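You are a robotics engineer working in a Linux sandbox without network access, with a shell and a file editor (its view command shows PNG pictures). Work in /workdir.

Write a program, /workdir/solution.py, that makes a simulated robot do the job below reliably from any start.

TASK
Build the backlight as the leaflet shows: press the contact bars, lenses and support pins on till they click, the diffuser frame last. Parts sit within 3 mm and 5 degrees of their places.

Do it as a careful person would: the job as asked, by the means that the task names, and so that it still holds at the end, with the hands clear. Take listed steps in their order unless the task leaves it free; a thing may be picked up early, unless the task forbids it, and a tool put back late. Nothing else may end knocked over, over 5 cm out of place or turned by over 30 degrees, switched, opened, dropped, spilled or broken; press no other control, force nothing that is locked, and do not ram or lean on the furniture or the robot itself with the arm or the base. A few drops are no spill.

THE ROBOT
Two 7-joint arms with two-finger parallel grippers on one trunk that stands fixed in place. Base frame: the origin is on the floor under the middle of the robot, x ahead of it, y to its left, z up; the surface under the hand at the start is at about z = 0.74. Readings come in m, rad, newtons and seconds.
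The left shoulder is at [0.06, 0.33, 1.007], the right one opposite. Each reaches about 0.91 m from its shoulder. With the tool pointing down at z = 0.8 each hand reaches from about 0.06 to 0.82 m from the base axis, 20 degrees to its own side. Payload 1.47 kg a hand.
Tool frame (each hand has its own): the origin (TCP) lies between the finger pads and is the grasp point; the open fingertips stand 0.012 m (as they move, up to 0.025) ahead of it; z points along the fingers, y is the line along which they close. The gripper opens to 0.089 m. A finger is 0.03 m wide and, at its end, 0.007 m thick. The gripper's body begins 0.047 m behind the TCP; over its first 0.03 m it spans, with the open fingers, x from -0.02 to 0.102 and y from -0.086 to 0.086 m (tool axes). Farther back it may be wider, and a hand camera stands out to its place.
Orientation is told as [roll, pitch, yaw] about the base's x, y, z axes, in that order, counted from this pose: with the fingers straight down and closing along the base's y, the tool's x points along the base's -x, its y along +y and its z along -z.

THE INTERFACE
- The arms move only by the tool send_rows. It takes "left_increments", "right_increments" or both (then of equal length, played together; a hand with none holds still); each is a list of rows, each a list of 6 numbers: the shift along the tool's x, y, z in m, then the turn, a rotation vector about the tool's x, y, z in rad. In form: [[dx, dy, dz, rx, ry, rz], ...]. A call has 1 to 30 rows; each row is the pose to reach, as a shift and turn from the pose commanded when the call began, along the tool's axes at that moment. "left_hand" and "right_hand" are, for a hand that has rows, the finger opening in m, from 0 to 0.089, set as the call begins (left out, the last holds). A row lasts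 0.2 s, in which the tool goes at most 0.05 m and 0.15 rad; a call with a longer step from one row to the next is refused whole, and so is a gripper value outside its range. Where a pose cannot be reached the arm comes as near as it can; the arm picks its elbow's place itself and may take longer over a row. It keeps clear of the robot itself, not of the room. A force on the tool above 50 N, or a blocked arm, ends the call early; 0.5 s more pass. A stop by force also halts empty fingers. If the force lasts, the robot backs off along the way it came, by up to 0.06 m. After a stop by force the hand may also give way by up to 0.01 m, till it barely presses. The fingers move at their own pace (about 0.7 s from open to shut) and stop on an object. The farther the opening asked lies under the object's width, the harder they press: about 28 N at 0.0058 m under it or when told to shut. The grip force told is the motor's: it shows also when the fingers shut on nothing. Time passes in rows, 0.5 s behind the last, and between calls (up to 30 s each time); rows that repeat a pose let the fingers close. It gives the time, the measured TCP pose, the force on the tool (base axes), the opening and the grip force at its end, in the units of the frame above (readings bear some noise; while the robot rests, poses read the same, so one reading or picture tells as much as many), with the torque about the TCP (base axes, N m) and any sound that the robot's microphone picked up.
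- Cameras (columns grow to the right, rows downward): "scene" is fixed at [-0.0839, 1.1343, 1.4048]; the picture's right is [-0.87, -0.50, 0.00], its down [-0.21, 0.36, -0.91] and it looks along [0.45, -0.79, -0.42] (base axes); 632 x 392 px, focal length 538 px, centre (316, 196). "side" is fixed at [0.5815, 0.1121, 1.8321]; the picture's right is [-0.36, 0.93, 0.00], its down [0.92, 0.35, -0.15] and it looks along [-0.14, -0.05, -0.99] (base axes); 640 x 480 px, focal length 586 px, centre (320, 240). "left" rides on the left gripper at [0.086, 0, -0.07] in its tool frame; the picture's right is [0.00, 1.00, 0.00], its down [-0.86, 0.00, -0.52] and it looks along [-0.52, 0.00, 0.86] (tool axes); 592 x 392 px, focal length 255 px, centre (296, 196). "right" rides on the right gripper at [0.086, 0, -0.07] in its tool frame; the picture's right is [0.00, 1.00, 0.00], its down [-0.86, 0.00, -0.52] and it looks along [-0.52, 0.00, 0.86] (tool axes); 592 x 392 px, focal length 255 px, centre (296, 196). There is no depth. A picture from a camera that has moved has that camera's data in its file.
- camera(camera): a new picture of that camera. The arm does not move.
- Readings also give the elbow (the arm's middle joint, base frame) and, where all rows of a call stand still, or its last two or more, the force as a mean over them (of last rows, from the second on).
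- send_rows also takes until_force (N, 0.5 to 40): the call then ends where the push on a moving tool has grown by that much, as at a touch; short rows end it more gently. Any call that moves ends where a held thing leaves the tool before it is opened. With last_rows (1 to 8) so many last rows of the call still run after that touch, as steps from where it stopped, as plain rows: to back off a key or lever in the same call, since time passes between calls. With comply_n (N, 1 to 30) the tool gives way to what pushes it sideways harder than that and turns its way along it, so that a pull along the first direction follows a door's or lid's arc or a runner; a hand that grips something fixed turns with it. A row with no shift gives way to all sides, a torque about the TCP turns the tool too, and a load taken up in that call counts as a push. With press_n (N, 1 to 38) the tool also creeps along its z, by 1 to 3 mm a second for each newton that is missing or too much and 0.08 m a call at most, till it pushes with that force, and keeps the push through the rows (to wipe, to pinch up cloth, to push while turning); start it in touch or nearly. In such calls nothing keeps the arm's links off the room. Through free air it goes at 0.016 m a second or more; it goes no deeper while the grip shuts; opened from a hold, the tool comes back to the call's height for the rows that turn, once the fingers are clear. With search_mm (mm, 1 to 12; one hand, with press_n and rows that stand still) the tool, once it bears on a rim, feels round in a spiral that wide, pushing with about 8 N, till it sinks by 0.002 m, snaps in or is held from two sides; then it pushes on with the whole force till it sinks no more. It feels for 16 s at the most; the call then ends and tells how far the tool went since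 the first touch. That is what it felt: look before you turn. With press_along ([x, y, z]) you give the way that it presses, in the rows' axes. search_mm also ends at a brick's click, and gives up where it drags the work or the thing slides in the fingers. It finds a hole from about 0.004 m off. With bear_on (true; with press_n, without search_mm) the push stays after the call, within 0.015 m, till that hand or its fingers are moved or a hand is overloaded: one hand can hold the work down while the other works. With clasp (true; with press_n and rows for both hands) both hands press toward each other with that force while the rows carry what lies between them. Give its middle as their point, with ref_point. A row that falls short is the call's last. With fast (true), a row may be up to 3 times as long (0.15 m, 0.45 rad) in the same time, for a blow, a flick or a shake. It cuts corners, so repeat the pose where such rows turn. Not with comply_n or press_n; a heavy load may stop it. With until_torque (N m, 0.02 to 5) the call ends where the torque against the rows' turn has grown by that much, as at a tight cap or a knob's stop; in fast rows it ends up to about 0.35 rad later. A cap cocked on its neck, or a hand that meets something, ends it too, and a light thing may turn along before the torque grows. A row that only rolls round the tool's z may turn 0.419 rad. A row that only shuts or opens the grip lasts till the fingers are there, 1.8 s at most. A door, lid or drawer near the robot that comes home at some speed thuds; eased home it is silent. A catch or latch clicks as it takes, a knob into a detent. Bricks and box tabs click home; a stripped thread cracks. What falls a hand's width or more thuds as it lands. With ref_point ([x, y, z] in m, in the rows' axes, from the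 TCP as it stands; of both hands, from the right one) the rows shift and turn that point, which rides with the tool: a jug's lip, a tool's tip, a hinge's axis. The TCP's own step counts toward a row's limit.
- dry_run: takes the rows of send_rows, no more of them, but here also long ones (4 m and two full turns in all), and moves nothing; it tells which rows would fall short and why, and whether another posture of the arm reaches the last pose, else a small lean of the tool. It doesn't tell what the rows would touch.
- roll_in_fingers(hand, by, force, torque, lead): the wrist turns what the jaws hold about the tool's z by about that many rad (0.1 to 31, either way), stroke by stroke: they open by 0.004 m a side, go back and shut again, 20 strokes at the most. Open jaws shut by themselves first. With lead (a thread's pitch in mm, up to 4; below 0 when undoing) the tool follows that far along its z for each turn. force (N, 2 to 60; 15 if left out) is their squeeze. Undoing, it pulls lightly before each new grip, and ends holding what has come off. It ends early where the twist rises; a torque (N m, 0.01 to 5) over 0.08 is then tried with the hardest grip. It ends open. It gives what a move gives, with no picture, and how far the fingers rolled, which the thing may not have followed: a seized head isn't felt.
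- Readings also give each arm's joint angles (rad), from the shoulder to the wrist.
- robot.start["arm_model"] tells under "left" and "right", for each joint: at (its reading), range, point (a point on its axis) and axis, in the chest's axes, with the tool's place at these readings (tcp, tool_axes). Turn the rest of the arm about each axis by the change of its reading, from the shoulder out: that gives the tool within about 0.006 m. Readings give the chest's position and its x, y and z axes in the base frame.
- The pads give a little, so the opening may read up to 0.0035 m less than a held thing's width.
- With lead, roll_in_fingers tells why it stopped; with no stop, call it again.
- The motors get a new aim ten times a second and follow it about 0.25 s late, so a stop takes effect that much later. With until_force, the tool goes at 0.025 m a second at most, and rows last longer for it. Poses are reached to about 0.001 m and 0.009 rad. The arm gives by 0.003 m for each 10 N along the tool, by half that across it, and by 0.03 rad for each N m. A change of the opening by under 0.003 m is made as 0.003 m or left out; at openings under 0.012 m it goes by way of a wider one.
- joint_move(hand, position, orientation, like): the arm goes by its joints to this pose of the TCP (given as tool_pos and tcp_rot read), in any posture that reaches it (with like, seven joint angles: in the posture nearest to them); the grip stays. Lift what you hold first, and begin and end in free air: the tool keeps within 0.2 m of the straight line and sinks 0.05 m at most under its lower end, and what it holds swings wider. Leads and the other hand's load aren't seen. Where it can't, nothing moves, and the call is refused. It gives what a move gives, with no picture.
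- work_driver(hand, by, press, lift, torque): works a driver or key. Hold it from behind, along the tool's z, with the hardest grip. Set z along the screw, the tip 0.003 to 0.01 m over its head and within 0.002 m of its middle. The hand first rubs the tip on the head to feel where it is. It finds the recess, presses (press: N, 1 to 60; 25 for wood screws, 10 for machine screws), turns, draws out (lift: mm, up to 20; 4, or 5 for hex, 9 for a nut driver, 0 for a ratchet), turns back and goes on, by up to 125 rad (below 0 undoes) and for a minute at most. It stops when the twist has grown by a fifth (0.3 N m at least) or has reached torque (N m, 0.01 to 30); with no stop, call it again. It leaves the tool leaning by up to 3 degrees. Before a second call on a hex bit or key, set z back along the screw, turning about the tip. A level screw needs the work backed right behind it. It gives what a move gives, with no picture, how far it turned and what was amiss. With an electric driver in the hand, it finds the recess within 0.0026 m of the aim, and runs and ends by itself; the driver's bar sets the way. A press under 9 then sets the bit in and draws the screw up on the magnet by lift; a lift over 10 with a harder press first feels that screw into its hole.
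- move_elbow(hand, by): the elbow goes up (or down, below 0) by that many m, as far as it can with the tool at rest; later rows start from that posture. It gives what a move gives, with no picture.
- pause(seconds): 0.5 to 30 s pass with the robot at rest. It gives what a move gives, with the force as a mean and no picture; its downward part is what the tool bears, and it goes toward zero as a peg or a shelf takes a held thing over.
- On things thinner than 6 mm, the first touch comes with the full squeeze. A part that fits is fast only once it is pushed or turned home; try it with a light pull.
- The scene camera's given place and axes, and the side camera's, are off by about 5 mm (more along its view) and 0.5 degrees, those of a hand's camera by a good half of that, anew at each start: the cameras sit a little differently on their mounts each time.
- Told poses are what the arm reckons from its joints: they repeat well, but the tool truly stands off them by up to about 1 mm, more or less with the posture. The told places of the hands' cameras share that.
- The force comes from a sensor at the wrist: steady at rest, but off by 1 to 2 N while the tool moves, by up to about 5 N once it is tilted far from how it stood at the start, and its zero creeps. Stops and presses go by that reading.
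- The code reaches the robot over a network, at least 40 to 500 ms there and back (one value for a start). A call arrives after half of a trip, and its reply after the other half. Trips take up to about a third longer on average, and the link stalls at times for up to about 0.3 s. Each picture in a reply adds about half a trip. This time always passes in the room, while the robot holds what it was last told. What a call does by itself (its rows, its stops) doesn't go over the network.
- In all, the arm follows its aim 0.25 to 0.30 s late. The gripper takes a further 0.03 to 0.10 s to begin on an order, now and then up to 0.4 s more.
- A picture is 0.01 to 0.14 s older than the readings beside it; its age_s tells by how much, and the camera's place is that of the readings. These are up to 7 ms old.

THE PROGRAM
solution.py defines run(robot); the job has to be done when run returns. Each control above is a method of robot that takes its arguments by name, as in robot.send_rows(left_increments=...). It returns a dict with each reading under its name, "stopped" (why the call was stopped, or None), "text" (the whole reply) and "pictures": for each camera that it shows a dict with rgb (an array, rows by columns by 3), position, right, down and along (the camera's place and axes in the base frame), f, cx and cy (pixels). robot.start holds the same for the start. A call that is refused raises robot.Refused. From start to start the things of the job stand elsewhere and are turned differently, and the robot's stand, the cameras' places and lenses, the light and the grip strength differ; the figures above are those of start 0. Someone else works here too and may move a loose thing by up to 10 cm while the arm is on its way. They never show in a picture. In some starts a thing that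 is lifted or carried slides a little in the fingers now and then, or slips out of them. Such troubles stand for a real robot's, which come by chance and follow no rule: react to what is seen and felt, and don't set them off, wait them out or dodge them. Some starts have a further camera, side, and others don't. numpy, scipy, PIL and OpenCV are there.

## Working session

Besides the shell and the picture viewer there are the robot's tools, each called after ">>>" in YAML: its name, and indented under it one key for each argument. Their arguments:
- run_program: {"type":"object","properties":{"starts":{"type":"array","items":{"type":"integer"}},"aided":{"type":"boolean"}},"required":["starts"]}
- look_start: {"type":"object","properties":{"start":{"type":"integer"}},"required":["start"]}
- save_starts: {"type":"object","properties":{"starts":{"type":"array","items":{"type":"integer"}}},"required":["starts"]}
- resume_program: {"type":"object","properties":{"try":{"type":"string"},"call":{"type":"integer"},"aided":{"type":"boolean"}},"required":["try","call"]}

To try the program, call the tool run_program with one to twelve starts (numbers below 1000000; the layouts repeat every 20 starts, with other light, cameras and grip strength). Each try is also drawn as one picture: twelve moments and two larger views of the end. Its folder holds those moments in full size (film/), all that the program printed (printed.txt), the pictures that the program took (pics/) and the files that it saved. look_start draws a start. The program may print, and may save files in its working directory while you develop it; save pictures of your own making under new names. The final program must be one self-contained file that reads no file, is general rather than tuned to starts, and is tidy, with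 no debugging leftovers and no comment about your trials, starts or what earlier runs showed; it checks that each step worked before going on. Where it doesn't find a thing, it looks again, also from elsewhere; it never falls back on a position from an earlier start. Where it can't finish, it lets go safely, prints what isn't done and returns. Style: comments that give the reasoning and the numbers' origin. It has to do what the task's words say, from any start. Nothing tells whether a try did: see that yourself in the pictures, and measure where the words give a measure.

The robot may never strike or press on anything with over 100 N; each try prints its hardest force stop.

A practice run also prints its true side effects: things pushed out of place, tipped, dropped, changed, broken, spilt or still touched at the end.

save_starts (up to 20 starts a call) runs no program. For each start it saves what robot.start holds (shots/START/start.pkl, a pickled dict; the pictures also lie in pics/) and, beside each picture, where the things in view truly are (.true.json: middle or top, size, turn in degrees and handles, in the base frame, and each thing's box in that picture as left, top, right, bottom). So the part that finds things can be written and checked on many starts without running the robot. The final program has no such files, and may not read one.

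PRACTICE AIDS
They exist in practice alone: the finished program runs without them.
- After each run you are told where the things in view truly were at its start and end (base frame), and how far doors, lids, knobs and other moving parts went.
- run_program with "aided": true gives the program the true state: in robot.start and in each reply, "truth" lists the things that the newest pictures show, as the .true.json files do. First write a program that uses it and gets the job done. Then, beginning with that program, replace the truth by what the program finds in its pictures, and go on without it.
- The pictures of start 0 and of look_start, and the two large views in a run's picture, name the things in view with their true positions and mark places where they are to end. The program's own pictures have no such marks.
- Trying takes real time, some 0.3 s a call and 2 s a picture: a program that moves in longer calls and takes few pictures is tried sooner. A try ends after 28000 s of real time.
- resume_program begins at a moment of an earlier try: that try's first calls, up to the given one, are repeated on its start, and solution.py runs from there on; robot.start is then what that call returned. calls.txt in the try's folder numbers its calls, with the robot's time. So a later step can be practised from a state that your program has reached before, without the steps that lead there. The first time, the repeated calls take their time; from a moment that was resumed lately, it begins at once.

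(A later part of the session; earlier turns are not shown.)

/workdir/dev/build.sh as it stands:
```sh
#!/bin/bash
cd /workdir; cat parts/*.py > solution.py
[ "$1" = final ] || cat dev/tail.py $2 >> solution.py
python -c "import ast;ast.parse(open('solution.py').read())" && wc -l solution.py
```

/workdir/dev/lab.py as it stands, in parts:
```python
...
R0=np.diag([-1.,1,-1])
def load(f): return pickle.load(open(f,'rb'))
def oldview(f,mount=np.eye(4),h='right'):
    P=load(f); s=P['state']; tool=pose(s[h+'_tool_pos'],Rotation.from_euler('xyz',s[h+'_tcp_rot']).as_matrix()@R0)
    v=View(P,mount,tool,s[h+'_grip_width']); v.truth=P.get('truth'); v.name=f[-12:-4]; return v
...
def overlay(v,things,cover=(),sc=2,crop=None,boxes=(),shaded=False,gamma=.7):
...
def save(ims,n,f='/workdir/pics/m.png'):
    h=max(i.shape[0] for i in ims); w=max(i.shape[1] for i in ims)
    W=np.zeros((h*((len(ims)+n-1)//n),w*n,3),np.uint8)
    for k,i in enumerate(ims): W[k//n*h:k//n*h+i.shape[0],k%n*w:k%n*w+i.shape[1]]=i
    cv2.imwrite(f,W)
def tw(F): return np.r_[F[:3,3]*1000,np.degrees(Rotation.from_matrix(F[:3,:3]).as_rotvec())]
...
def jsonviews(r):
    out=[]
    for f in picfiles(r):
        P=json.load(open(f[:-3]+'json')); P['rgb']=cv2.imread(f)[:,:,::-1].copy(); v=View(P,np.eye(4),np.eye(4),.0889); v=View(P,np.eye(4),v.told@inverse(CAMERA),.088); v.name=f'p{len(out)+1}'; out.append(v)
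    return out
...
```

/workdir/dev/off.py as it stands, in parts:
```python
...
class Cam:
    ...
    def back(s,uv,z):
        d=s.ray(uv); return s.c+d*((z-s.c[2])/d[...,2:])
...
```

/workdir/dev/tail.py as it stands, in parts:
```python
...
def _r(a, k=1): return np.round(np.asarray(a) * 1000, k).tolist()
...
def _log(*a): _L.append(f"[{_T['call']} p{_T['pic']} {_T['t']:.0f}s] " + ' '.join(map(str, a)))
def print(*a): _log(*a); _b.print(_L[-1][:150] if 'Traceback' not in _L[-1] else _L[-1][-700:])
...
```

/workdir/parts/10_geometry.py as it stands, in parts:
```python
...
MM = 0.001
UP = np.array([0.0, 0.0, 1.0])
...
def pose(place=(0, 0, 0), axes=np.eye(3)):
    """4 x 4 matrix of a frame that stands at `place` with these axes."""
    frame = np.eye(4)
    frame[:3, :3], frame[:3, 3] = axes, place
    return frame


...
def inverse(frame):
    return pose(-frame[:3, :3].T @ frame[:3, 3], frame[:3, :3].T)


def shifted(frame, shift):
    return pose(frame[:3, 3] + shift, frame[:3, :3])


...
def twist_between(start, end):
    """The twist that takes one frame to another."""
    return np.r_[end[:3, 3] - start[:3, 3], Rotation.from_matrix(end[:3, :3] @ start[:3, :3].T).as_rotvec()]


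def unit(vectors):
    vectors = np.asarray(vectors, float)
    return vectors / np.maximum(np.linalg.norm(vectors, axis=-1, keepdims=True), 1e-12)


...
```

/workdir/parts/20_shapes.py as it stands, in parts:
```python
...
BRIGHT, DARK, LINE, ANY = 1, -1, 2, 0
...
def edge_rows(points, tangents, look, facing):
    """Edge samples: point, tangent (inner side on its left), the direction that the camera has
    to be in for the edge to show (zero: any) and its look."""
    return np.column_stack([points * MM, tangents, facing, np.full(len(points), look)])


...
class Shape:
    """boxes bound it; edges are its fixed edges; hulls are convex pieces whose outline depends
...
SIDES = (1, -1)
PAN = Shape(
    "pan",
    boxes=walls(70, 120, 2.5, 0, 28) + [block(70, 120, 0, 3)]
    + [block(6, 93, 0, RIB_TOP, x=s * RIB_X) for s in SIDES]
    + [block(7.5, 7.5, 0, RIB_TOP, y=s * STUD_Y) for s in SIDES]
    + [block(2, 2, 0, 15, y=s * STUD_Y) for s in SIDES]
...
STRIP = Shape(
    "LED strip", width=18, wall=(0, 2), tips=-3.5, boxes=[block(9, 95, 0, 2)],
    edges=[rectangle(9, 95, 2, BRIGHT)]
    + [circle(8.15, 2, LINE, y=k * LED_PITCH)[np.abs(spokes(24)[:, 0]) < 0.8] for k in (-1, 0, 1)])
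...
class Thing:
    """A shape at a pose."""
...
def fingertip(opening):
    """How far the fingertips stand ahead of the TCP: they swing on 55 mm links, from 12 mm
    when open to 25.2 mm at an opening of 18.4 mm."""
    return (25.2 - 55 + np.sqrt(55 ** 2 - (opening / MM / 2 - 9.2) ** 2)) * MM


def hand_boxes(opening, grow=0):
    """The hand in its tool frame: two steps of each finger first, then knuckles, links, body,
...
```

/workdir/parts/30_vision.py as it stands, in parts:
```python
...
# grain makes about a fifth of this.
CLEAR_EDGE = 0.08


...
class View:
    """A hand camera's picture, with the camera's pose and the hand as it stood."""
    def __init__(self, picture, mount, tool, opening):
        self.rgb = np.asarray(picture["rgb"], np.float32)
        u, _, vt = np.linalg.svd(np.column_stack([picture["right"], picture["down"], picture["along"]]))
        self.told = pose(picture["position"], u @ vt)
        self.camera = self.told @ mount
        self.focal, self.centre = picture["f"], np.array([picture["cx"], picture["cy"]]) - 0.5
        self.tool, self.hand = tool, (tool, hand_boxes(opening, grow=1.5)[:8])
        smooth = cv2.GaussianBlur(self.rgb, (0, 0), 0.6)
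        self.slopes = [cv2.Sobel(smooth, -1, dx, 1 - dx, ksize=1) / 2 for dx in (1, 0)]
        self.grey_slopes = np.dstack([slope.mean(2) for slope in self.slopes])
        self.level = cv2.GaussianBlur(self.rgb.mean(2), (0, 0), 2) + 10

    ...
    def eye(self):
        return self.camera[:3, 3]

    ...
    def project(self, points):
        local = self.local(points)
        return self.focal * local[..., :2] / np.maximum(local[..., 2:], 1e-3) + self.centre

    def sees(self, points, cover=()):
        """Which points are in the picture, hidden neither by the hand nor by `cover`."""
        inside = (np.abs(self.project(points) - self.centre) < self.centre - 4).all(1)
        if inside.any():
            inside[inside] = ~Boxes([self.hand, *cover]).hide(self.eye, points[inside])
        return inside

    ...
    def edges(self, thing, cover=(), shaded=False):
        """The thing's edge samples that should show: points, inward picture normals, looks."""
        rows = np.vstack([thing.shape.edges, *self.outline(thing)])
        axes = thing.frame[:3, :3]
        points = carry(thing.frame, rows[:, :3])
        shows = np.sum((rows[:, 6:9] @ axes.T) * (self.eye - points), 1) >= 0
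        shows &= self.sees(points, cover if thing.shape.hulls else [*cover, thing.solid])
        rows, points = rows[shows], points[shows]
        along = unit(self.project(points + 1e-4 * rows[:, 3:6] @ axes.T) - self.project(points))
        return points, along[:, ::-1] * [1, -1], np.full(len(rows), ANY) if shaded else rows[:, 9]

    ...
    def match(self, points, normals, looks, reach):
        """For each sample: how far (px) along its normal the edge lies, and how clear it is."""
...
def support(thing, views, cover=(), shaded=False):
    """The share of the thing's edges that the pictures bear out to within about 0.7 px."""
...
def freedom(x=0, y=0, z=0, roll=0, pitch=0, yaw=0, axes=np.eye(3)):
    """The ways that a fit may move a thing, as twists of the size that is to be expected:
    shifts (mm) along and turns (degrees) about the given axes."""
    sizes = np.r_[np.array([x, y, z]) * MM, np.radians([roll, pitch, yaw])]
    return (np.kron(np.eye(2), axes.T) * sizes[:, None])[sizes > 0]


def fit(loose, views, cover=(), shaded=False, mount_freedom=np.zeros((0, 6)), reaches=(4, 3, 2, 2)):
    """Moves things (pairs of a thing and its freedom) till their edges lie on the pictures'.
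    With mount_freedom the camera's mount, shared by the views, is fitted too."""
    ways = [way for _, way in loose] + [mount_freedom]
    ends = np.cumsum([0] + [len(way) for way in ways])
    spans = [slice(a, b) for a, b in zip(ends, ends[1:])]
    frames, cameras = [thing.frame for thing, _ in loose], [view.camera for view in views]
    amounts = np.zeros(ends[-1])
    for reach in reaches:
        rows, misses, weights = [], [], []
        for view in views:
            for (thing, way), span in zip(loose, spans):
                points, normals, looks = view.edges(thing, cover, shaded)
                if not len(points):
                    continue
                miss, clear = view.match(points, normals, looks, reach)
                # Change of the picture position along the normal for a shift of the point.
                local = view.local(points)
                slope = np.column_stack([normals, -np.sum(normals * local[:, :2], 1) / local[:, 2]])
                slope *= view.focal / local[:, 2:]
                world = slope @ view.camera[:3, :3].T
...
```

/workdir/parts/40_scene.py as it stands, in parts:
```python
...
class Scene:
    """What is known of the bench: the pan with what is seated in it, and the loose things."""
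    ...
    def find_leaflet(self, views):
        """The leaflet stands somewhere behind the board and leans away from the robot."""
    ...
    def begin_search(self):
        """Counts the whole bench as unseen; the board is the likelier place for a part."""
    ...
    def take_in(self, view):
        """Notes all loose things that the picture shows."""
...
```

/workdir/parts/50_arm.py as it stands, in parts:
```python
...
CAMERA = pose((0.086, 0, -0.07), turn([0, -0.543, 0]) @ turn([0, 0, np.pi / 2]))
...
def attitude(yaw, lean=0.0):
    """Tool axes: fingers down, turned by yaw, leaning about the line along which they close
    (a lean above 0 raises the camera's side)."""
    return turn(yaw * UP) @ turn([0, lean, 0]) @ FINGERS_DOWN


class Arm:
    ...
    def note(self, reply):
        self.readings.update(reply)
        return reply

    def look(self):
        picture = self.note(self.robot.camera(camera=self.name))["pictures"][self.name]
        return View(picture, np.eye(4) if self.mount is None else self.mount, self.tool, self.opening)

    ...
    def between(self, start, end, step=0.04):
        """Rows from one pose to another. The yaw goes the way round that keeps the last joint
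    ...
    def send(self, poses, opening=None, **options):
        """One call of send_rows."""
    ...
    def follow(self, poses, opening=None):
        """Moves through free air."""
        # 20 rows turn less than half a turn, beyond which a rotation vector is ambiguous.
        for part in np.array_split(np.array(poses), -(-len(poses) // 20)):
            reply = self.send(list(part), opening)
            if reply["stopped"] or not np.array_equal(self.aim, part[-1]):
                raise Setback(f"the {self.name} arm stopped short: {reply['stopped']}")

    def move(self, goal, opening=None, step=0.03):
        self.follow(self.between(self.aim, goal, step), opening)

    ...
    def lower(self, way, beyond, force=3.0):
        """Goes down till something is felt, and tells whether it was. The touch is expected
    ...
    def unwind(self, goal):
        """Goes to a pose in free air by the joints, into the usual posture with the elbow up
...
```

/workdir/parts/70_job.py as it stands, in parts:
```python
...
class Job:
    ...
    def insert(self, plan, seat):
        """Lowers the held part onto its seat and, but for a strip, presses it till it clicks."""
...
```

View /workdir/pics/m.png

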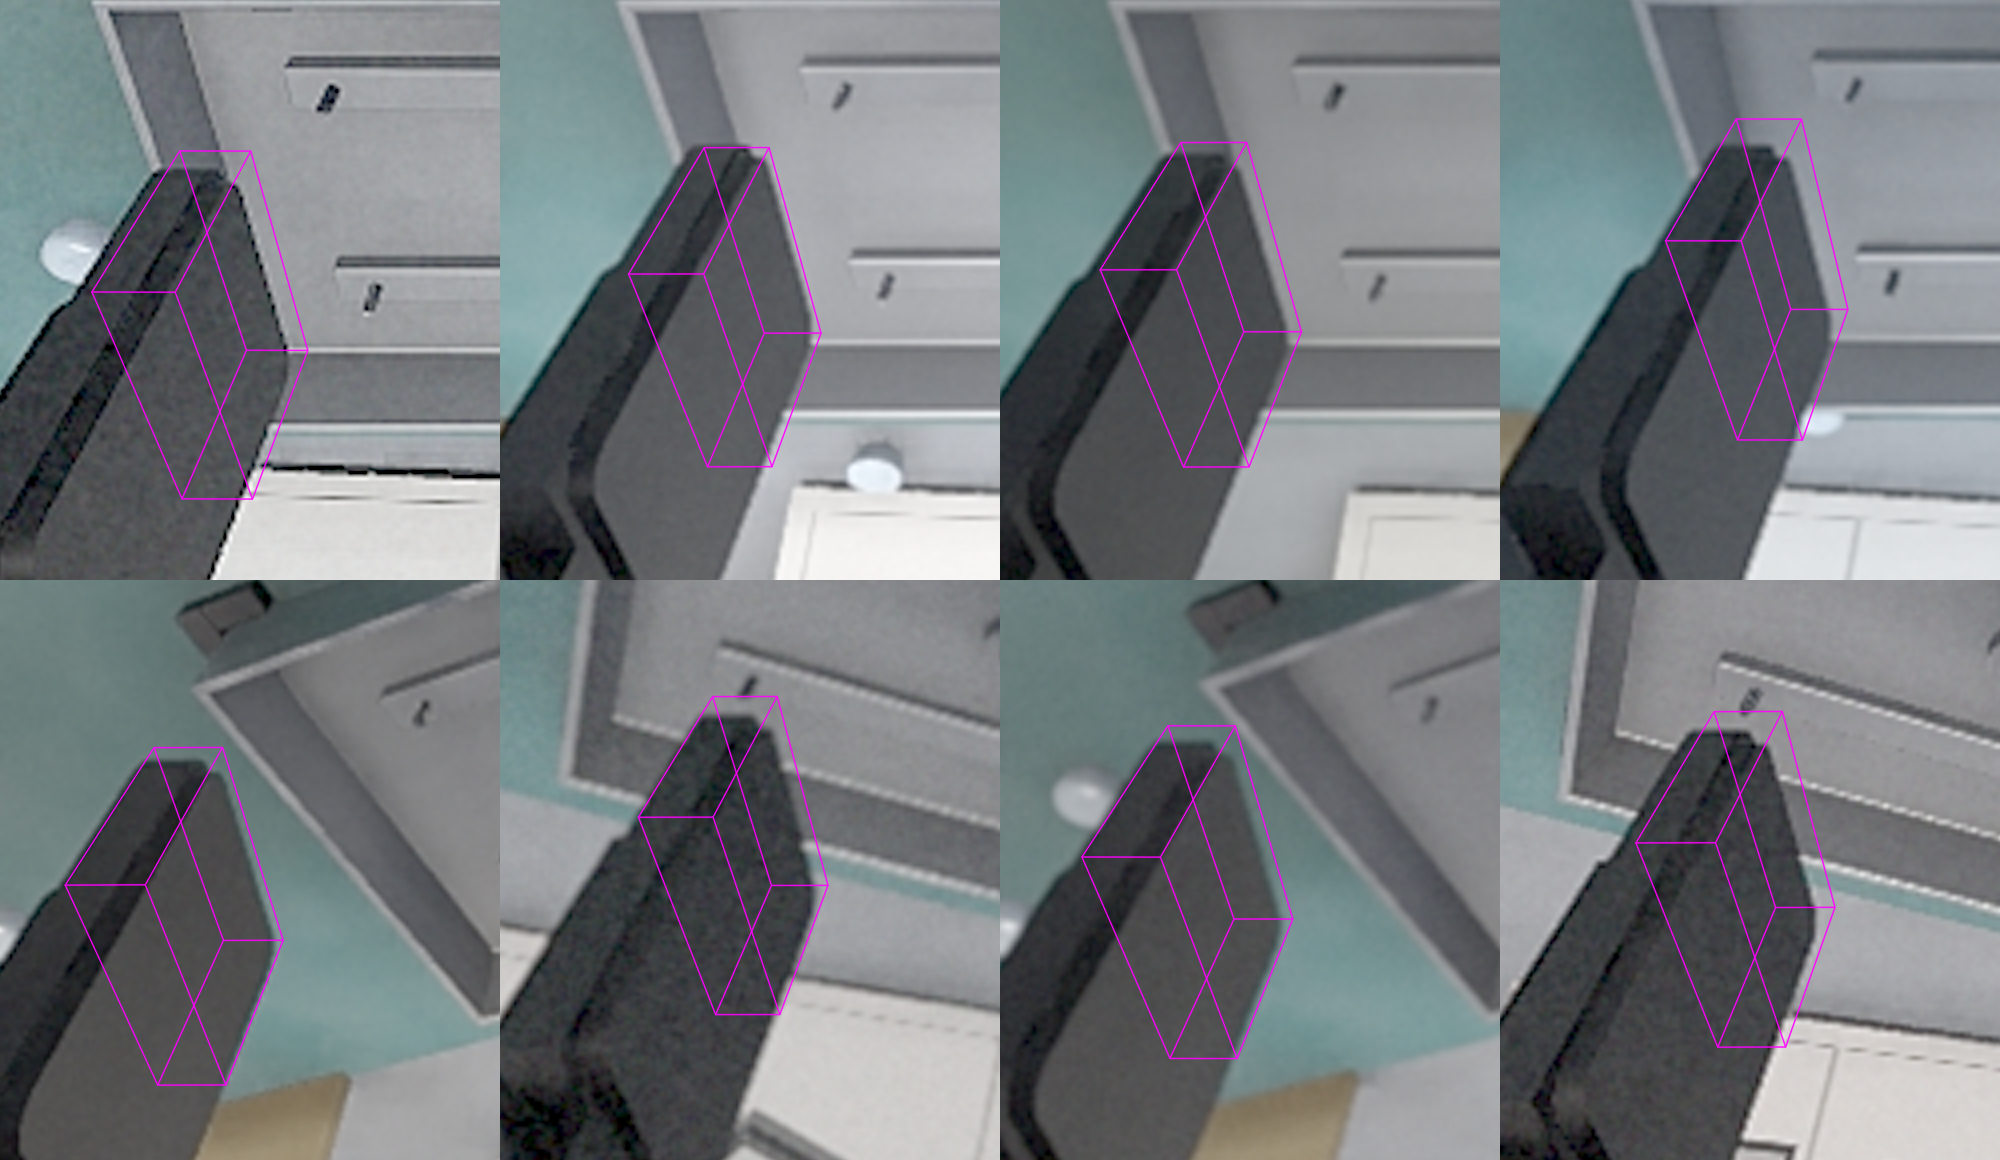

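```bash
cd /workdir; python - <<'E'
def sub(f,a,b):
    s=open(f).read(); assert s.count(a)==1,(f,a,s.count(a)); open(f,'w').write(s.replace(a,b))
open('parts/20_shapes.py','a').write('''

def finger_outline(opening, P=(1.7, 14.5, 7, 11.5, 0)):
    """The outline of the open fingers as the hand's own camera sees it, in the tool frame: of
    each finger the pad's far side and end, the tip, and the two steps of its back."""
    half, tip = opening / MM / 2, fingertip(opening) / MM
    lines = [((-P[1], 0, -30), (-P[1], 0, -7)), ((-10, 0, -P[0]), (10, 0, -P[0])), ((15, 3, -P[4]), (15, 5.5, -P[4])),
             ((15, P[2], -4), (15, P[2], -14)), ((15, P[3], -23), (15, P[3], -33))]
    rows = []
    for (start, end), side in itertools.product(lines, SIDES):
        points = (np.linspace(start, end, 3 + int(np.ptp([start, end], axis=0).max() / 2)) + [0, half, tip]) * [1, side, 1]
        tangents = np.tile(-side * unit(points[-1] - points[0]), (len(points), 1))
        rows.append(edge_rows(points, tangents, DARK, 0 * points))
    return Shape("fingers", hand_boxes(opening)[:2], rows)
''')
f='parts/30_vision.py'
sub(f,'''        smooth = cv2''','''        self.fingers = Thing(finger_outline(opening), tool)
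        smooth = cv2''')
sub(f,'''        shows &= self.sees(points, cover if thing.shape.hulls else [*cover, thing.solid])
''','''        if thing is not self.fingers:
            shows &= self.sees(points, cover if thing.shape.hulls else [*cover, thing.solid])
''')
sub(f,'''    With mount_freedom the camera's mount, shared by the views, is fitted too."""''','''    With mount_freedom the camera's mount, shared by the views, is fitted too; the outline of
    the open fingers, whose place is known, then counts as well."""''')
sub(f,'''            for (thing, way), span in zip(loose, spans):
                points''','''            known = [(view.fingers, freedom(), slice(0))] if len(mount_freedom) and FING else []
            for thing, way, span in [(*pair, span) for pair, span in zip(loose, spans)] + known:
                points''')
sub(f,'CLEAR_EDGE = 0.08','CLEAR_EDGE = 0.08\nFING = True')
E
cd dev; sed -i 's/^sets=\[\]/sets=[]; FING=False; import lab; lab.FING=False/; s/^pickle.dump.*/pickle.dump(M,open("\/tmp\/M.pkl","wb"))/; s/; print(name,tw(m).*//' t6.py; cat > t7.py <<'E'
exec(open('t6.py').read())
P=np.array([1.7,14.5,7,11.5,0])
def lines(v,P):
    v.fingers=Thing(finger_outline(v.w,P),v.tool); return v.edges(v.fingers)
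n=[14,13,4,8,8]; idx=np.concatenate([[k]*(2*c) for k,c in zip((1,0,4,2,3),n)])
for name,vs in sets:
    for v in vs: v.w=.0889 if name[:2] in('26','29','32','37') else .088
def step(P,show):
    A=[]
    for name,vs in sets:
        d=[]
        for v in vs:
            p,nn,l=lines(v,P); o,c=v.match(p,nn,l,5); p2,_,_=lines(v,P+[.1,.1,.1,.1,.1]); g=np.sum((v.project(p2)-v.project(p))*nn,1)/.1; lines(v,P)
            d.append([np.average((o/g)[idx==k],weights=c[idx==k]+1e-6) for k in range(5)])
        A.append(np.median(d,0))
        if show: print(name,A[-1])
    return P+np.mean(A,0)
P=step(P,0); P=step(P,1); print('P',P)
lab.FING=True
for it in range(2):
  for name,vs in sets:
    vs=vs[:4] if it else vs
    tr={(t['name'],tuple(t['centre'])):t for v in vs for t in v.truth}; T=[x for x in map(from_truth,tr.values()) if x and x.shape in(PAN,STRIP)]
    for x in T: x.frame[2,3]=.753 if x.shape is PAN else .762
    pan=[x for x in T if x.shape is PAN][0]; p0=pan.frame.copy(); p0[2,3]=.75
    for v in vs: v.camera=v.told.copy(); lines(v,P)
    fit([(x,freedom(5,5,5,yaw=1)) for x in T],vs,[pan.solid],mount_freedom=freedom(3,3,3,.4,.4,.4),reaches=(10,8,6,4,3,2,2))
    m=inverse(vs[0].told)@vs[0].camera; print(name,tw(m),'d',tw(inverse(M[name])@m)[:3],'pan',tw(inverse(p0)@pan.frame)[[0,1,2,5]],round(support(pan,vs),2),round(np.mean([support(v.fingers,[v]) for v in vs]),2))
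  P=step(P,0); print('P',P)
E
python t7.py
```

```text
26r [-0.45  0.56 -0.03  0.04  0.79]
29r [-0.97 -0.13  0.49 -0.96 -0.34]
32r [-0.61  0.66 -0.26 -0.41  0.21]
37r [-0.23  0.68 -0.4   0.27  1.55]
23r [ 0.12 -0.41  0.21 -1.09  0.47]
23l [ 1.28 -0.27 -0.02  0.47  1.56]
30r [ 0.36 -0.3  -0.15  0.01  1.19]
30l [ 0.77 -0.98  0.53 -0.72  1.32]
P [ 2.8  13.85  7.89 10.93  2.47]
26r [-1.29 -1.2   6.61 -0.35  0.15  0.01] d [ 0.47 -0.3  -0.3 ] pan [ 0.38  0.32  0.57 -0.07] 0.85 0.63
29r [ 0.87  0.25 -2.03 -0.   -0.43  0.03] d [ 1.14  0.62 -0.91] pan [ 0.27 -0.37  0.89  0.27] 0.7 0.42
32r [ 3.04 -0.73 -1.58  0.   -0.16  0.02] d [ 1.16 -0.16 -0.69] pan [-0.32  1.02  0.18  0.04] 0.75 0.54
37r [-3.14  0.11 -2.03  0.07  0.03 -0.23] d [ 0.12 -0.61 -0.33] pan [0.68 0.35 0.12 0.22] 0.72 0.53
23r [ 2.37 -2.06  3.21  0.09  0.08  0.12] d [-0.44  0.22  0.13] pan [ 0.11  0.09 -0.06  0.17] 0.83 0.71
23l [-0.36  1.11 -1.94 -0.04 -0.07 -0.04] d [-0.35 -0.5   1.16] pan [-1.79 -0.14 -1.58  0.16] 0.78 0.66
30r [ 2.6  -0.76  1.89  0.08 -0.22 -0.05] d [ 0.16 -0.35  0.28] pan [-0.09  0.61 -0.73  0.2 ] 0.74 0.68
30l [-1.38  0.99  3.97 -0.03 -0.44  0.42] d [1.81 0.13 1.28] pan [-0.32  1.27 -1.84 -0.17] 0.56 0.69
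P [ 2.76 13.77  7.89 10.17  2.43]
26r [-1.71 -1.21  6.61 -0.34  0.33 -0.08] d [ 0.05 -0.32 -0.3 ] pan [0.5  0.74 0.47 0.05] 0.89 0.63
29r [ 0.69  0.05 -2.02 -0.06 -0.38 -0.09] d [ 0.97  0.41 -0.9 ] pan [ 0.26 -0.17  0.64  0.37] 0.75 0.43
32r [ 2.66 -1.16 -1.58 -0.11 -0.07 -0.11] d [ 0.77 -0.6  -0.69] pan [-0.33  1.25  0.06  0.22] 0.79 0.59
37r [-3.33  0.03 -2.11  0.05  0.12 -0.27] d [-0.06 -0.69 -0.41] pan [0.87 0.38 0.3  0.28] 0.78 0.62
23r [ 2.4  -2.13  3.24  0.08  0.07  0.14] d [-0.41  0.16  0.16] pan [ 0.11  0.07 -0.11  0.16] 0.83 0.71
23l [-0.35  1.09 -1.9  -0.04 -0.08 -0.05] d [-0.34 -0.53  1.19] pan [-1.79 -0.14 -1.62  0.17] 0.78 0.67
30r [ 2.6  -0.8   1.92  0.07 -0.22 -0.06] d [ 0.16 -0.39  0.31] pan [-0.09  0.61 -0.76  0.2 ] 0.74 0.68
30l [-1.38  0.95  3.99 -0.03 -0.44  0.42] d [1.81 0.09 1.29] pan [-0.32  1.28 -1.86 -0.16] 0.56 0.69
P [ 2.73 13.7   7.93  9.04  2.32]
```

```bash
cd /workdir/dev; cat >> t7.py <<'E'
ims=[]
for name,vs in sets[1::2]:
    v=vs[0]; lines(v,P); im=overlay(v,[v.fingers],sc=5,gamma=.5); ims+=[np.hstack([im[1100:1800,560:1200],im[1100:1800,1760:2400]])]
save(ims,2)
E
python t7.py >/dev/null; python -c "
import cv2; i=cv2.imread('../pics/m.png'); cv2.imwrite('../pics/m.png',cv2.resize(i,None,fx=.7,fy=.7,interpolation=cv2.INTER_AREA))"
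```

```text
(no output)
```

View /workdir/pics/m.png

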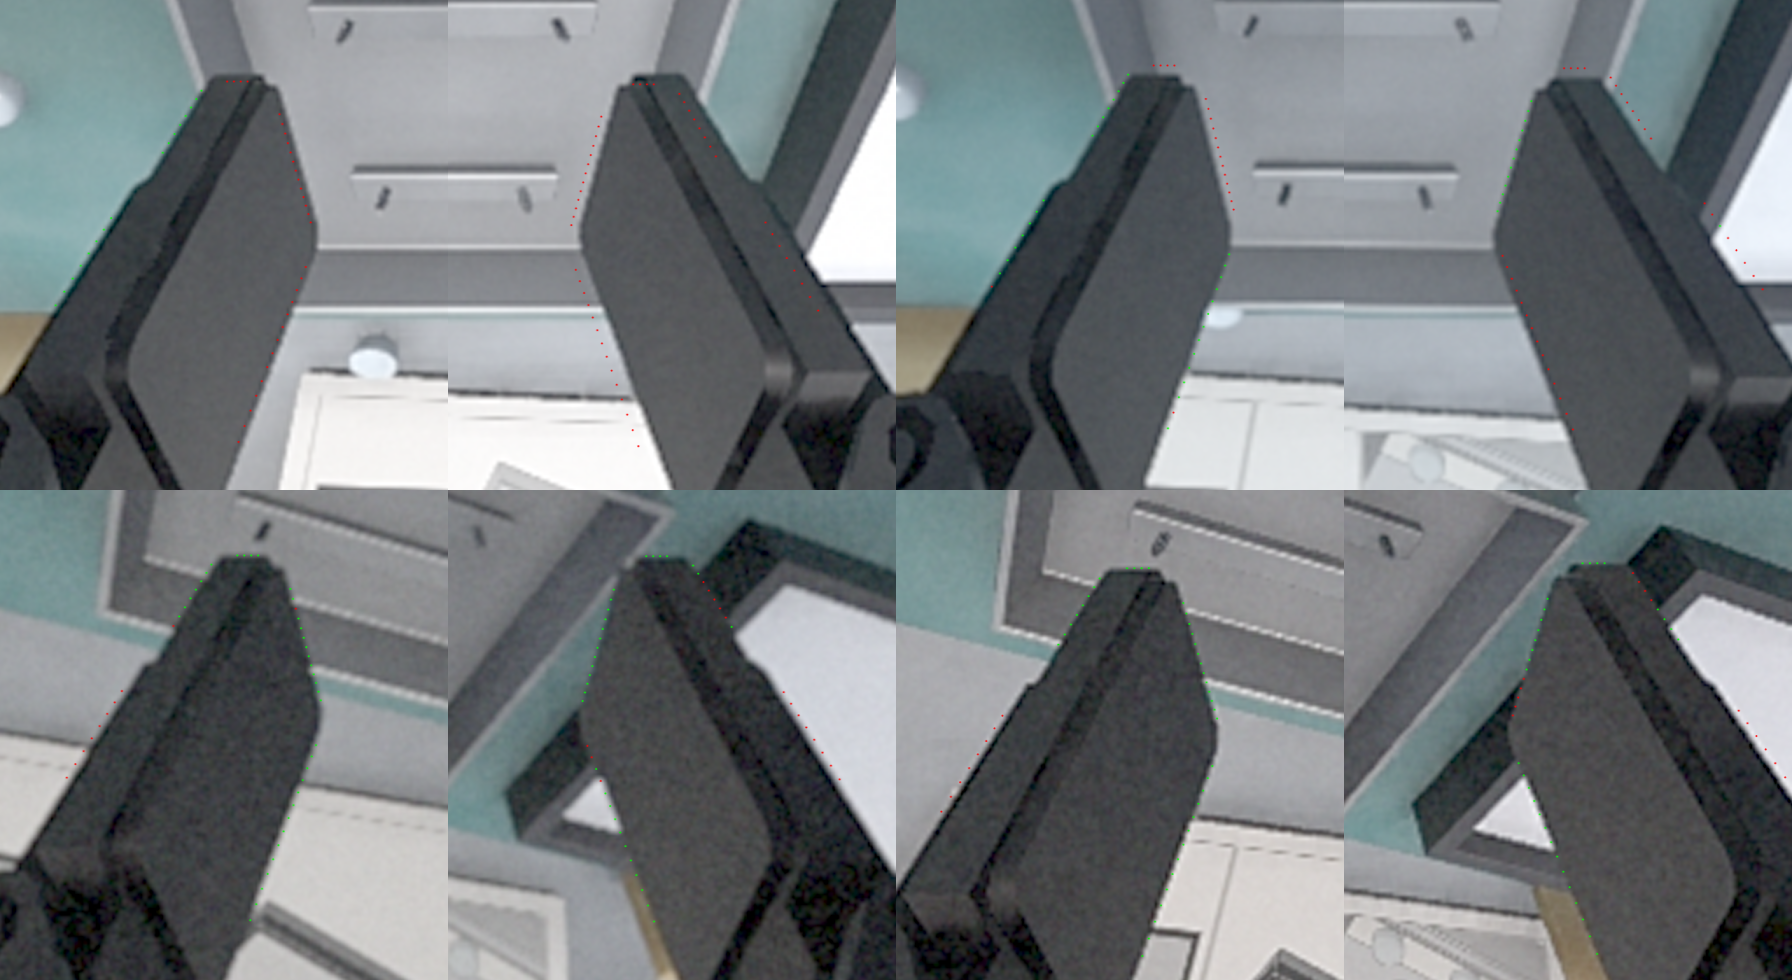

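```bash
cd /workdir; python - <<'E'
def sub(f,a,b):
    s=open(f).read(); assert s.count(a)==1,(f,a,s.count(a)); open(f,'w').write(s.replace(a,b))
s=open('parts/20_shapes.py').read(); a=s.index('def finger_outline')
s=s[:a]+'''def finger_outline(opening):
    """The outline of the open fingers as the hand's own camera sees it, in the tool frame: of
    each finger the pad's far side and end, the tip, and the two steps of its back."""
    lines = [((-13.7, 0, -30), (-13.7, 0, -8)), ((-10, 0, -2.7), (10, 0, -2.7)), ((15, 3, -2.3), (15, 5.5, -2.3)),
             ((15, 7.9, -5), (15, 7.9, -14)), ((15, 9, -23), (15, 9, -33))]
    rows = []
    for (start, end), side in itertools.product(lines, SIDES):
        points = np.linspace(start, end, 3 + int(np.ptp([start, end], axis=0).max() / 2))
        points = (points + np.array([0, opening / 2, fingertip(opening)]) / MM) * [1, side, 1]
        tangents = np.tile(-side * unit(points[-1] - points[0]), (len(points), 1))
        rows.append(edge_rows(points, tangents, DARK, 0 * points))
    return Shape("fingers", hand_boxes(opening)[:2], rows)
'''
open('parts/20_shapes.py','w').write(s)
sub('parts/30_vision.py','\nFING = True',''); sub('parts/30_vision.py',' and FING','')
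E
cd dev; cat > t8.py <<'E'
from lab import *
for s in range(0,20,3):
    st=load(f'../shots/{s}/start.pkl'); o=[]
    for h in('left','right'):
        tool=pose(st[h+'_tool_pos'],Rotation.from_euler('xyz',st[h+'_tcp_rot']).as_matrix()@R0); v=View(st['pictures'][h],np.eye(4),tool,.0889); o.append(tw(inverse(tool@CAMERA)@v.told))
    print(s,*o,v.focal)
def desc(T): return f"{T.shape.name[-4:]} {np.round((T.middle-sc.pan.frame[:3,3])*1000).astype(int).tolist()} t{np.degrees(T.tilt):.0f} s{T.score:.2f}"
V=jsonviews('011_start23'); M=load('/tmp/M.pkl'); sc=Scene(); sc.pan=Thing(PAN,pose((.473,-.095,.75)))
for k,v in enumerate(V): v.camera=v.told@M['23r' if k<5 else '23l']
sc.find_leaflet(V[:5]); sc.begin_search(); ims=[]
for v in V[1:9]+V[13:14]+V[17:18]:
    sc.loose=[]; sc.take_in(v); print(v.name,[desc(t) for t in sc.loose]); ims.append(overlay(v,sc.loose,sc=1))
save(ims[:1]+ims[2:],3)
E
python t8.py
```

```text
0 [ 1.61 -0.56 -0.54  0.03 -0.12  0.01] [ 0.1  -0.15 -0.91  0.01 -0.02  0.01] 254.9
3 [ 1.04 -0.96 -0.34 -0.04 -0.   -0.1 ] [ 0.   -0.15 -0.33 -0.09  0.02 -0.02] 254.9
6 [ 1.64 -0.29 -0.29 -0.04 -0.   -0.03] [ 0.3   0.04 -1.03 -0.03  0.02 -0.04] 254.9
9 [-1.1  -0.63 -0.5   0.01 -0.08  0.02] [ 0.1   0.19 -0.7  -0.   -0.09  0.  ] 254.9
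12 [-0.3   0.53  0.67 -0.03  0.03 -0.08] [ 0.2  -0.12 -0.5   0.04  0.05 -0.08] 254.9
15 [ 0.27  0.86  0.52 -0.1  -0.04 -0.05] [ 0.26  0.18 -0.66 -0.12  0.01 -0.08] 254.9
18 [-1.    0.34  0.21 -0.04  0.04 -0.05] [-0.1   0.   -0.58 -0.06  0.08  0.  ] 254.9
p2 ['rame [-35, 241, 7] t0 s0.70', 'rame [63, 242, 6] t0 s0.54', 'trip [-119, 0, 11] t0 s0.91', 'trip [-167, 0, 11] t0 s0.93', ' pin [-69, -216, 4] t0 s0.78', 'lens [-156, -220, 4] t180 s0.72']
p3 ['trip [-166, 1, 12] t0 s0.83', 'trip [-118, 1, 11] t0 s0.85']
p4 ['rame [3, -3, 11] t0 s0.66', 'rame [10, 290, 10] t0 s0.91', 'trip [-118, 0, 11] t0 s0.80', 'trip [-166, 0, 11] t0 s0.77', ' pin [-70, -216, 5] t0 s0.69', 'lens [-156, -222, 5] t0 s0.73', 'lens [0, -201, 5] t0 s0.75']
p5 ['trip [-119, 0, 11] t0 s0.87', 'trip [-167, 0, 11] t0 s0.86', ' bar [-144, 255, 3] t0 s0.84', 'lens [-242, 32, 1] t58 s0.60', 'lens [-242, -73, 1] t59 s0.57', 'lens [-242, -133, 1] t58 s0.60']
p6 ['rame [10, 290, 10] t0 s0.80', 'trip [-121, 0, 12] t0 s0.79', 'trip [-169, 0, 12] t0 s0.82', ' pin [-71, -216, 5] t0 s0.63', 'lens [-3, -200, 4] t180 s0.73', 'lens [87, -256, 4] t180 s0.78', 'lens [-104, 246, 10] t77 s0.53']
p7 ['trip [-168, -1, 12] t0 s0.66', 'trip [-120, -1, 12] t0 s0.70']
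p8 ['rame [-1, 0, 8] t0 s0.78', 'trip [-119, 0, 12] t0 s0.66', 'trip [-167, 0, 12] t0 s0.61', ' pin [-73, -217, 4] t0 s0.72', 'lens [-3, -259, 10] t66 s0.73', 'lens [-3, -205, 9] t75 s0.71']
p9 ['trip [-121, 0, 12] t0 s0.75', 'trip [-168, 0, 12] t0 s0.73', 'lens [-245, 58, 0] t59 s0.59', 'lens [-64, -137, 4] t180 s0.58', 'lens [-245, -70, 0] t61 s0.61']
p14 ['trip [-169, 0, 11] t0 s0.78', 'trip [30, -48, 12] t0 s0.58', ' bar [-144, 256, 3] t0 s0.66']
p18 ['rame [9, 293, 7] t0 s0.96', ' bar [-145, 322, 4] t0 s0.82', ' bar [-145, 250, 4] t0 s0.83', 'lens [-247, 179, 0] t70 s0.51', 'lens [-255, 90, -6] t0 s0.55']
```

View /workdir/pics/m.png

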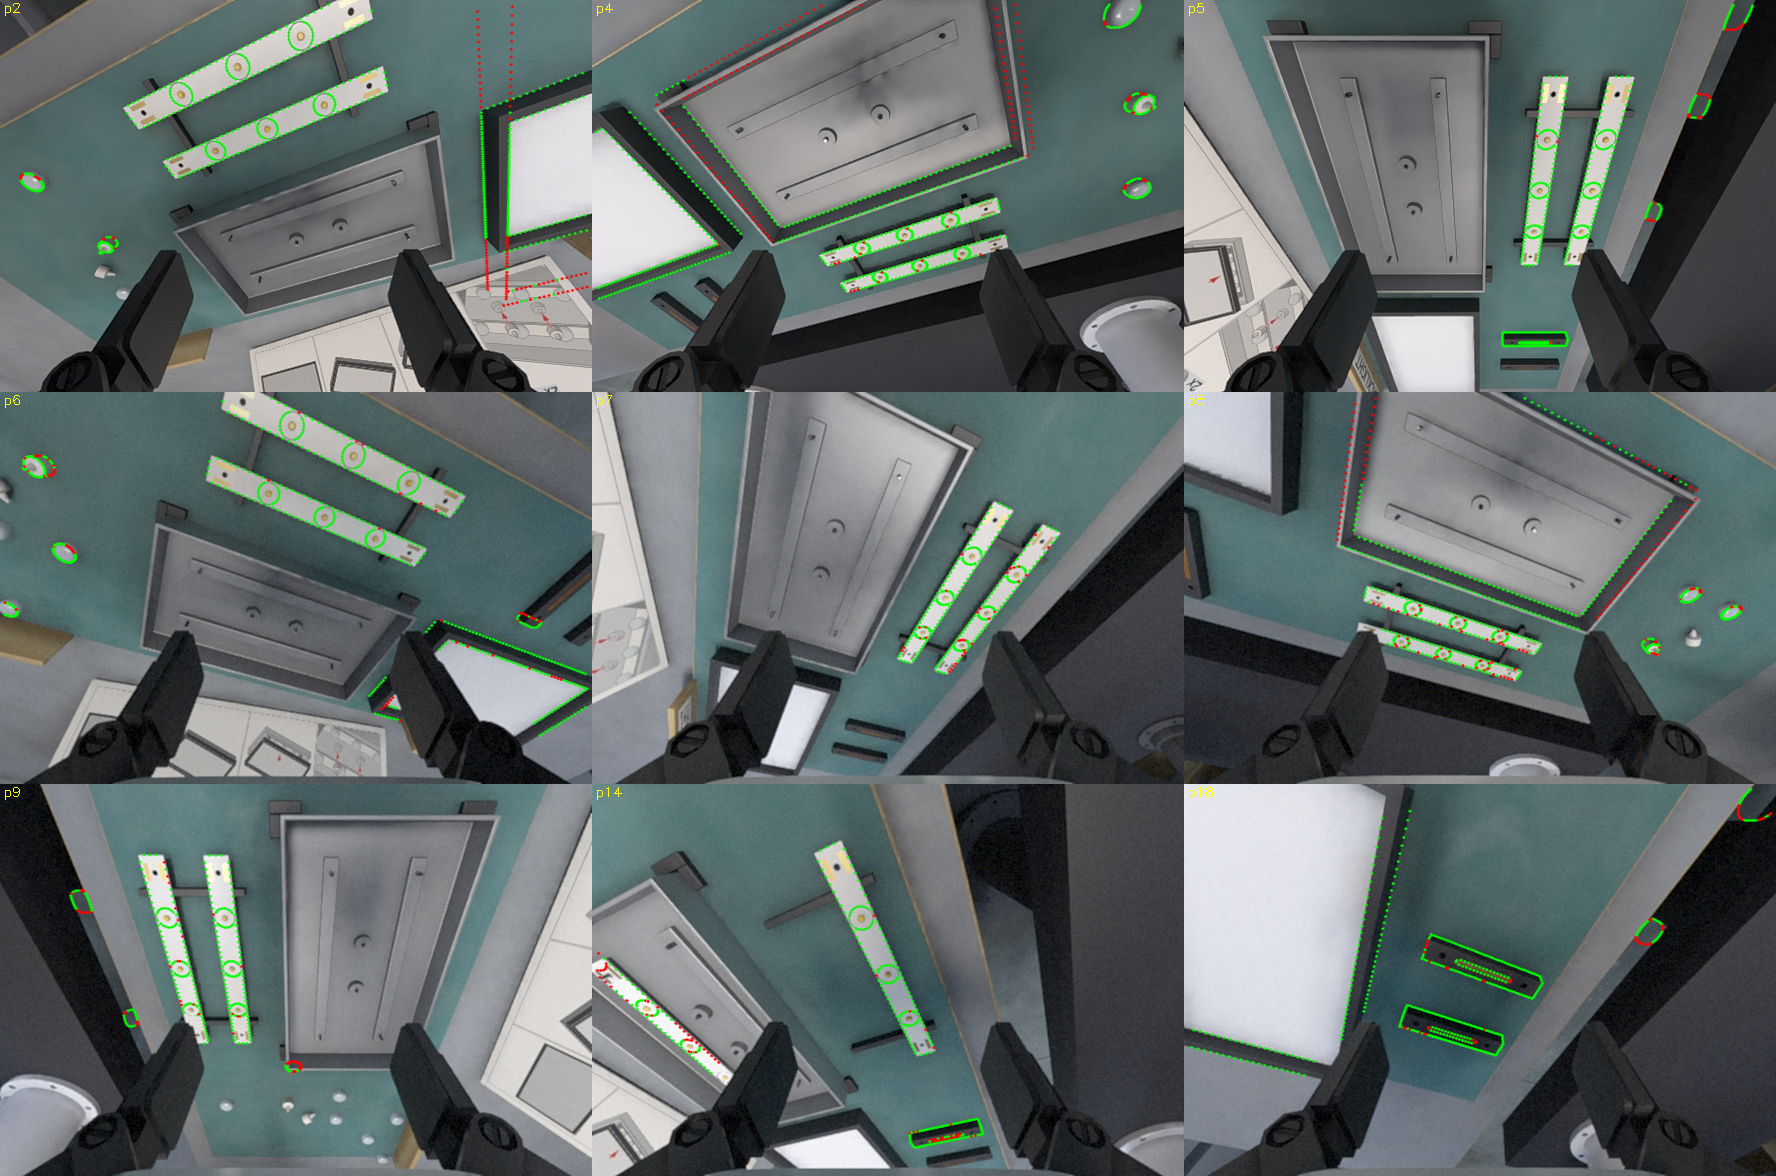

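```bash
cd /workdir/dev; cat > /tmp/r.py <<'E'
import sys; sys.path.insert(0,'/workdir/dev')
from lab import *
for D in('006_start29','010_start29'):
  for f in sorted(glob.glob(f'/workdir/runs/{D}/*.pkl'),key=os.path.getmtime)[:17 if D<'007' else 5]:
    P=load(f); v=oldview(f); s=P['state']
    d=inverse(v.tool@CAMERA)@v.told
    print(f[-8:-4],tw(d),'world',(v.told[:3,3]-(v.tool@CAMERA)[:3,3])*1000,s['t'],s['right_tcp_rot'],P['age_s'])
print(load(f)['state']['text'][:700])
E
python /tmp/r.py
```

```text
9/g0 [ 0.17  0.41 -1.27  0.03 -0.03 -0.02] world [-0.3   0.17  1.3 ] 3.3 [0.002, 0.0, -0.002] 0.032
9/c0 [ 0.78 -1.42 -1.5  -0.16  0.12 -0.06] world [-1.98  0.79  0.56] 5.6 [-0.002, 0.004, -0.002] 0.039
9/c1 [-0.46  0.1  -0.75 -0.03 -0.02 -0.06] world [-0.46  0.3   0.7 ] 9.0 [-0.002, 0.0, -1.571] 0.04
9/c2 [ 0.25  0.37 -0.63 -0.1  -0.06 -0.02] world [ 0.14 -0.21  0.73] 11.5 [0.0, 0.002, -2.602] 0.022
9/c3 [ 0.08 -0.07 -1.27 -0.05 -0.08  0.09] world [0.02 0.21 1.26] 14.5 [0.005, 0.45, -1.293] 0.047
9/c4 [ 0.08  0.01 -0.89  0.02  0.04  0.15] world [-0.45 -0.19  0.75] 17.6 [0.352, -0.003, 0.002] 0.045
9/s0 [-0.15  0.02 -0.73  0.01 -0.06  0.  ] world [-0.19 -0.15  0.7 ] 19.6 [0.005, 0.25, -0.003] 0.019
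9/s1 [-0.2   0.44 -1.4  -0.01  0.04  0.05] world [-0.34 -0.2   1.43] 21.3 [0.0, 0.002, 0.0] 0.042
9/s2 [ 1.28 -1.14 -0.71  0.05  0.09 -0.1 ] world [-1.34  1.28  0.03] 23.3 [0.002, 0.002, -0.003] 0.039
9/s3 [ 0.07  0.07 -0.11 -0.17  0.    0.02] world [-0.   -0.07  0.13] 30.6 [-0.002, 0.002, -3.103] 0.037
/k00 [ 0.16 -0.14 -0.82 -0.03  0.    0.02] world [-0.54  0.16  0.63] 38.4 [-0.003, 0.002, 0.002] 0.044
/k01 [-0.62 -0.83 -0.64 -0.06  0.01 -0.09] world [-0.62  1.04  0.13] 41.8 [-0.002, 0.002, -1.574] 0.015
/k02 [ 0.32  0.36 -1.46  0.02 -0.08  0.05] world [-0.45  0.31  1.43] 45.2 [0.002, -0.005, 0.002] 0.043
/k03 [ 0.28 -0.13 -1.13  0.06 -0.   -0.01] world [-0.7   0.28  0.9 ] 46.9 [0.004, 0.0, 0.0] 0.023
/k04 [ 0.29  0.78 -1.01  0.1  -0.03 -0.06] world [0.14 0.28 1.27] 48.7 [0.004, -0.002, 0.0] 0.03
/k05 [ 0.18  0.25 -1.1   0.1  -0.08 -0.01] world [-0.36  0.18  1.07] 50.4 [0.004, -0.002, 0.0] 0.037
/k06 [-0.1   0.07 -0.58 -0.02 -0.08 -0.04] world [-0.1   0.24  0.53] 53.8 [0.0, 0.002, -1.572] 0.028
29/a [ 0.62  0.19 -1.28 -0.05 -0.13 -0.03] world [0.62 0.5  1.2 ] 66.9 [0.002, 0.0, -1.571] 0.023
0rel [-0.18  0.11 -0.75 -0.07 -0.12 -0.06] world [-0.18  0.3   0.7 ] 79.8 [0.002, 0.0, -1.571] 0.032
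push [-0.22  0.54 -0.81  0.04 -0.05 -0.  ] world [-0.22 -0.04  0.97] 84.0 [0.0, -0.002, -1.571] 0.028
back [ 0.08  0.35 -1.54 -0.06  0.02  0.04] world [0.08 0.5  1.5 ] 96.9 [0.0, 0.0, -1.571] 0.016
ouch [-0.31 -0.76 -0.77 -0.04 -0.02  0.03] world [-0.33  0.24  1.05] 108.3 [0.033, 1.088, -1.51] 0.031
taken
```

```bash
cd /workdir/dev; head -8 ../runs/006_start29/calls.txt; cat > /tmp/r.py <<'E'
import sys; sys.path.insert(0,'/workdir/dev')
from lab import *
M=load('/tmp/M.pkl')
for s in(29,32,37):
  D=f'/workdir/runs/006_start{s}/'; A=[];B=[]
  for n in('c0','c1','c2','c3','c4','s2'):
    v=oldview(D+n+'.pkl',M[f'{s}r']); tr={(t['name'],tuple(t['centre'])):t for t in v.truth}
    pan=[x for x in map(from_truth,tr.values()) if x and x.shape is PAN][0]; pan.frame[2,3]=.75; p0=pan.frame.copy()
    fit([(pan,freedom(5,5,5,yaw=1))],[v],reaches=(6,4,3,2,2))
    e=(pan.frame[:3,3]-p0[:3,3])*1000; d=(v.told[:3,3]-(v.tool@CAMERA)[:3,3])*1000; A.append(e); B.append(e-d); print(s,n,e,d)
  print('  sd cam',np.std(A,0),'sd tool',np.std(B,0))
E
python /tmp/r.py
```

```text
1 2.0 s send_rows
2 3.3 s send_rows
3 3.4 s camera
4 5.6 s send_rows
5 5.7 s camera
6 9.0 s send_rows
7 9.1 s camera
8 11.5 s send_rows
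29 c0 [-0.12  0.73  0.07] [-1.98  0.79  0.56]
29 c1 [ 0.05 -0.71  0.01] [-0.46  0.3   0.7 ]
29 c2 [ 0.3  -0.5  -0.16] [ 0.14 -0.21  0.73]
29 c3 [-0.62 -0.17  0.46] [0.02 0.21 1.26]
29 c4 [-0.52  0.24  1.33] [-0.45 -0.19  0.75]
29 s2 [-0.29 -0.31  1.46] [-1.34  1.28  0.03]
  sd cam [0.32 0.48 0.64] sd tool [0.81 0.66 0.86]
32 c0 [-0.19  1.21 -0.53] [-0.17  0.11  0.21]
32 c1 [-0.51  0.83 -0.18] [-0.51  0.86  0.87]
32 c2 [-0.74  0.88 -0.08] [0.21 0.29 0.7 ]
32 c3 [-0.45  0.75 -0.11] [ 0.54 -0.3   0.38]
32 c4 [-0.04  1.46 -0.21] [-0.78 -0.17  0.43]
32 s2 [-0.91  0.9  -0.37] [-0.04 -0.34  0.73]
  sd cam [0.3  0.25 0.16] sd tool [0.64 0.53 0.22]
37 c0 [1.14 0.56 0.35] [ 0.3  -0.44  1.2 ]
37 c1 [ 0.58 -0.19  0.09] [-0.1   0.02  0.94]
37 c2 [ 0.57  0.23 -0.01] [ 0.59 -0.08  0.57]
37 c3 [ 0.51  0.23 -0.12] [0.4  0.06 0.86]
37 c4 [ 0.31  1.05 -0.18] [-0.26  0.11  1.03]
37 s2 [0.17 0.42 0.24] [-0.35  0.75  0.57]
  sd cam [0.3  0.38 0.19] sd tool [0.31 0.51 0.28]
```

```bash
cd /workdir; cat > dev/x1.py <<'E'

def _build(j):
    a = j.arms[0]
    for arm in j.arms[::-1]: arm.unwind(arm.rest)
    rs = np.random.RandomState(0)
    def e(F): return np.round(twist_between(a.aim, F) * np.r_[[1000] * 3, [57.3] * 3], 1).tolist()
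    def rep(tag):
        t0 = a.tool; c0 = a.look().told @ inverse(CAMERA); a.note(a.robot.pause(seconds=0.5)); t1 = a.tool; a.note(a.robot.pause(seconds=1.0)); t2 = a.tool; c1 = a.look().told @ inverse(CAMERA)
        _log(tag, 'aim', _r(a.aim[:3, 3]), 'end', e(t0), 'cam', e(c0)[:3], 'p.5', e(t1)[:3], 'p1.5', e(t2), 'cam', e(c1))
    a.move(pose((.47, -.1, .86), attitude(-1.57))); rep('far')
    for k in range(3): a.move(shifted(a.aim, -.01 * UP)); rep('down')
    for k in range(3): a.send([a.aim]); rep('same')
    for k in range(6): a.move(shifted(a.aim, [.0003, 0, 0])); rep('x.3')
    for k in range(3): a.lower(.004, .002); rep('lower')
    a.move(pose((.55, -.2, .86), attitude(-2.2))); rep('far')
    a.move(pose((.40, 0, .84), attitude(-.5))); rep('far')
    a.follow(a.between(a.aim, pose((.55, -.2, .86), attitude(-2.2))) + [pose((.55, -.2, .86), attitude(-2.2))] * 2); rep('far+2')
    _log(list(a.robot.camera(camera='right')))
Job.build = _build
Job.park = lambda *a: None
E
dev/build.sh dev dev/x1.py
```

```text
1860 solution.py
```

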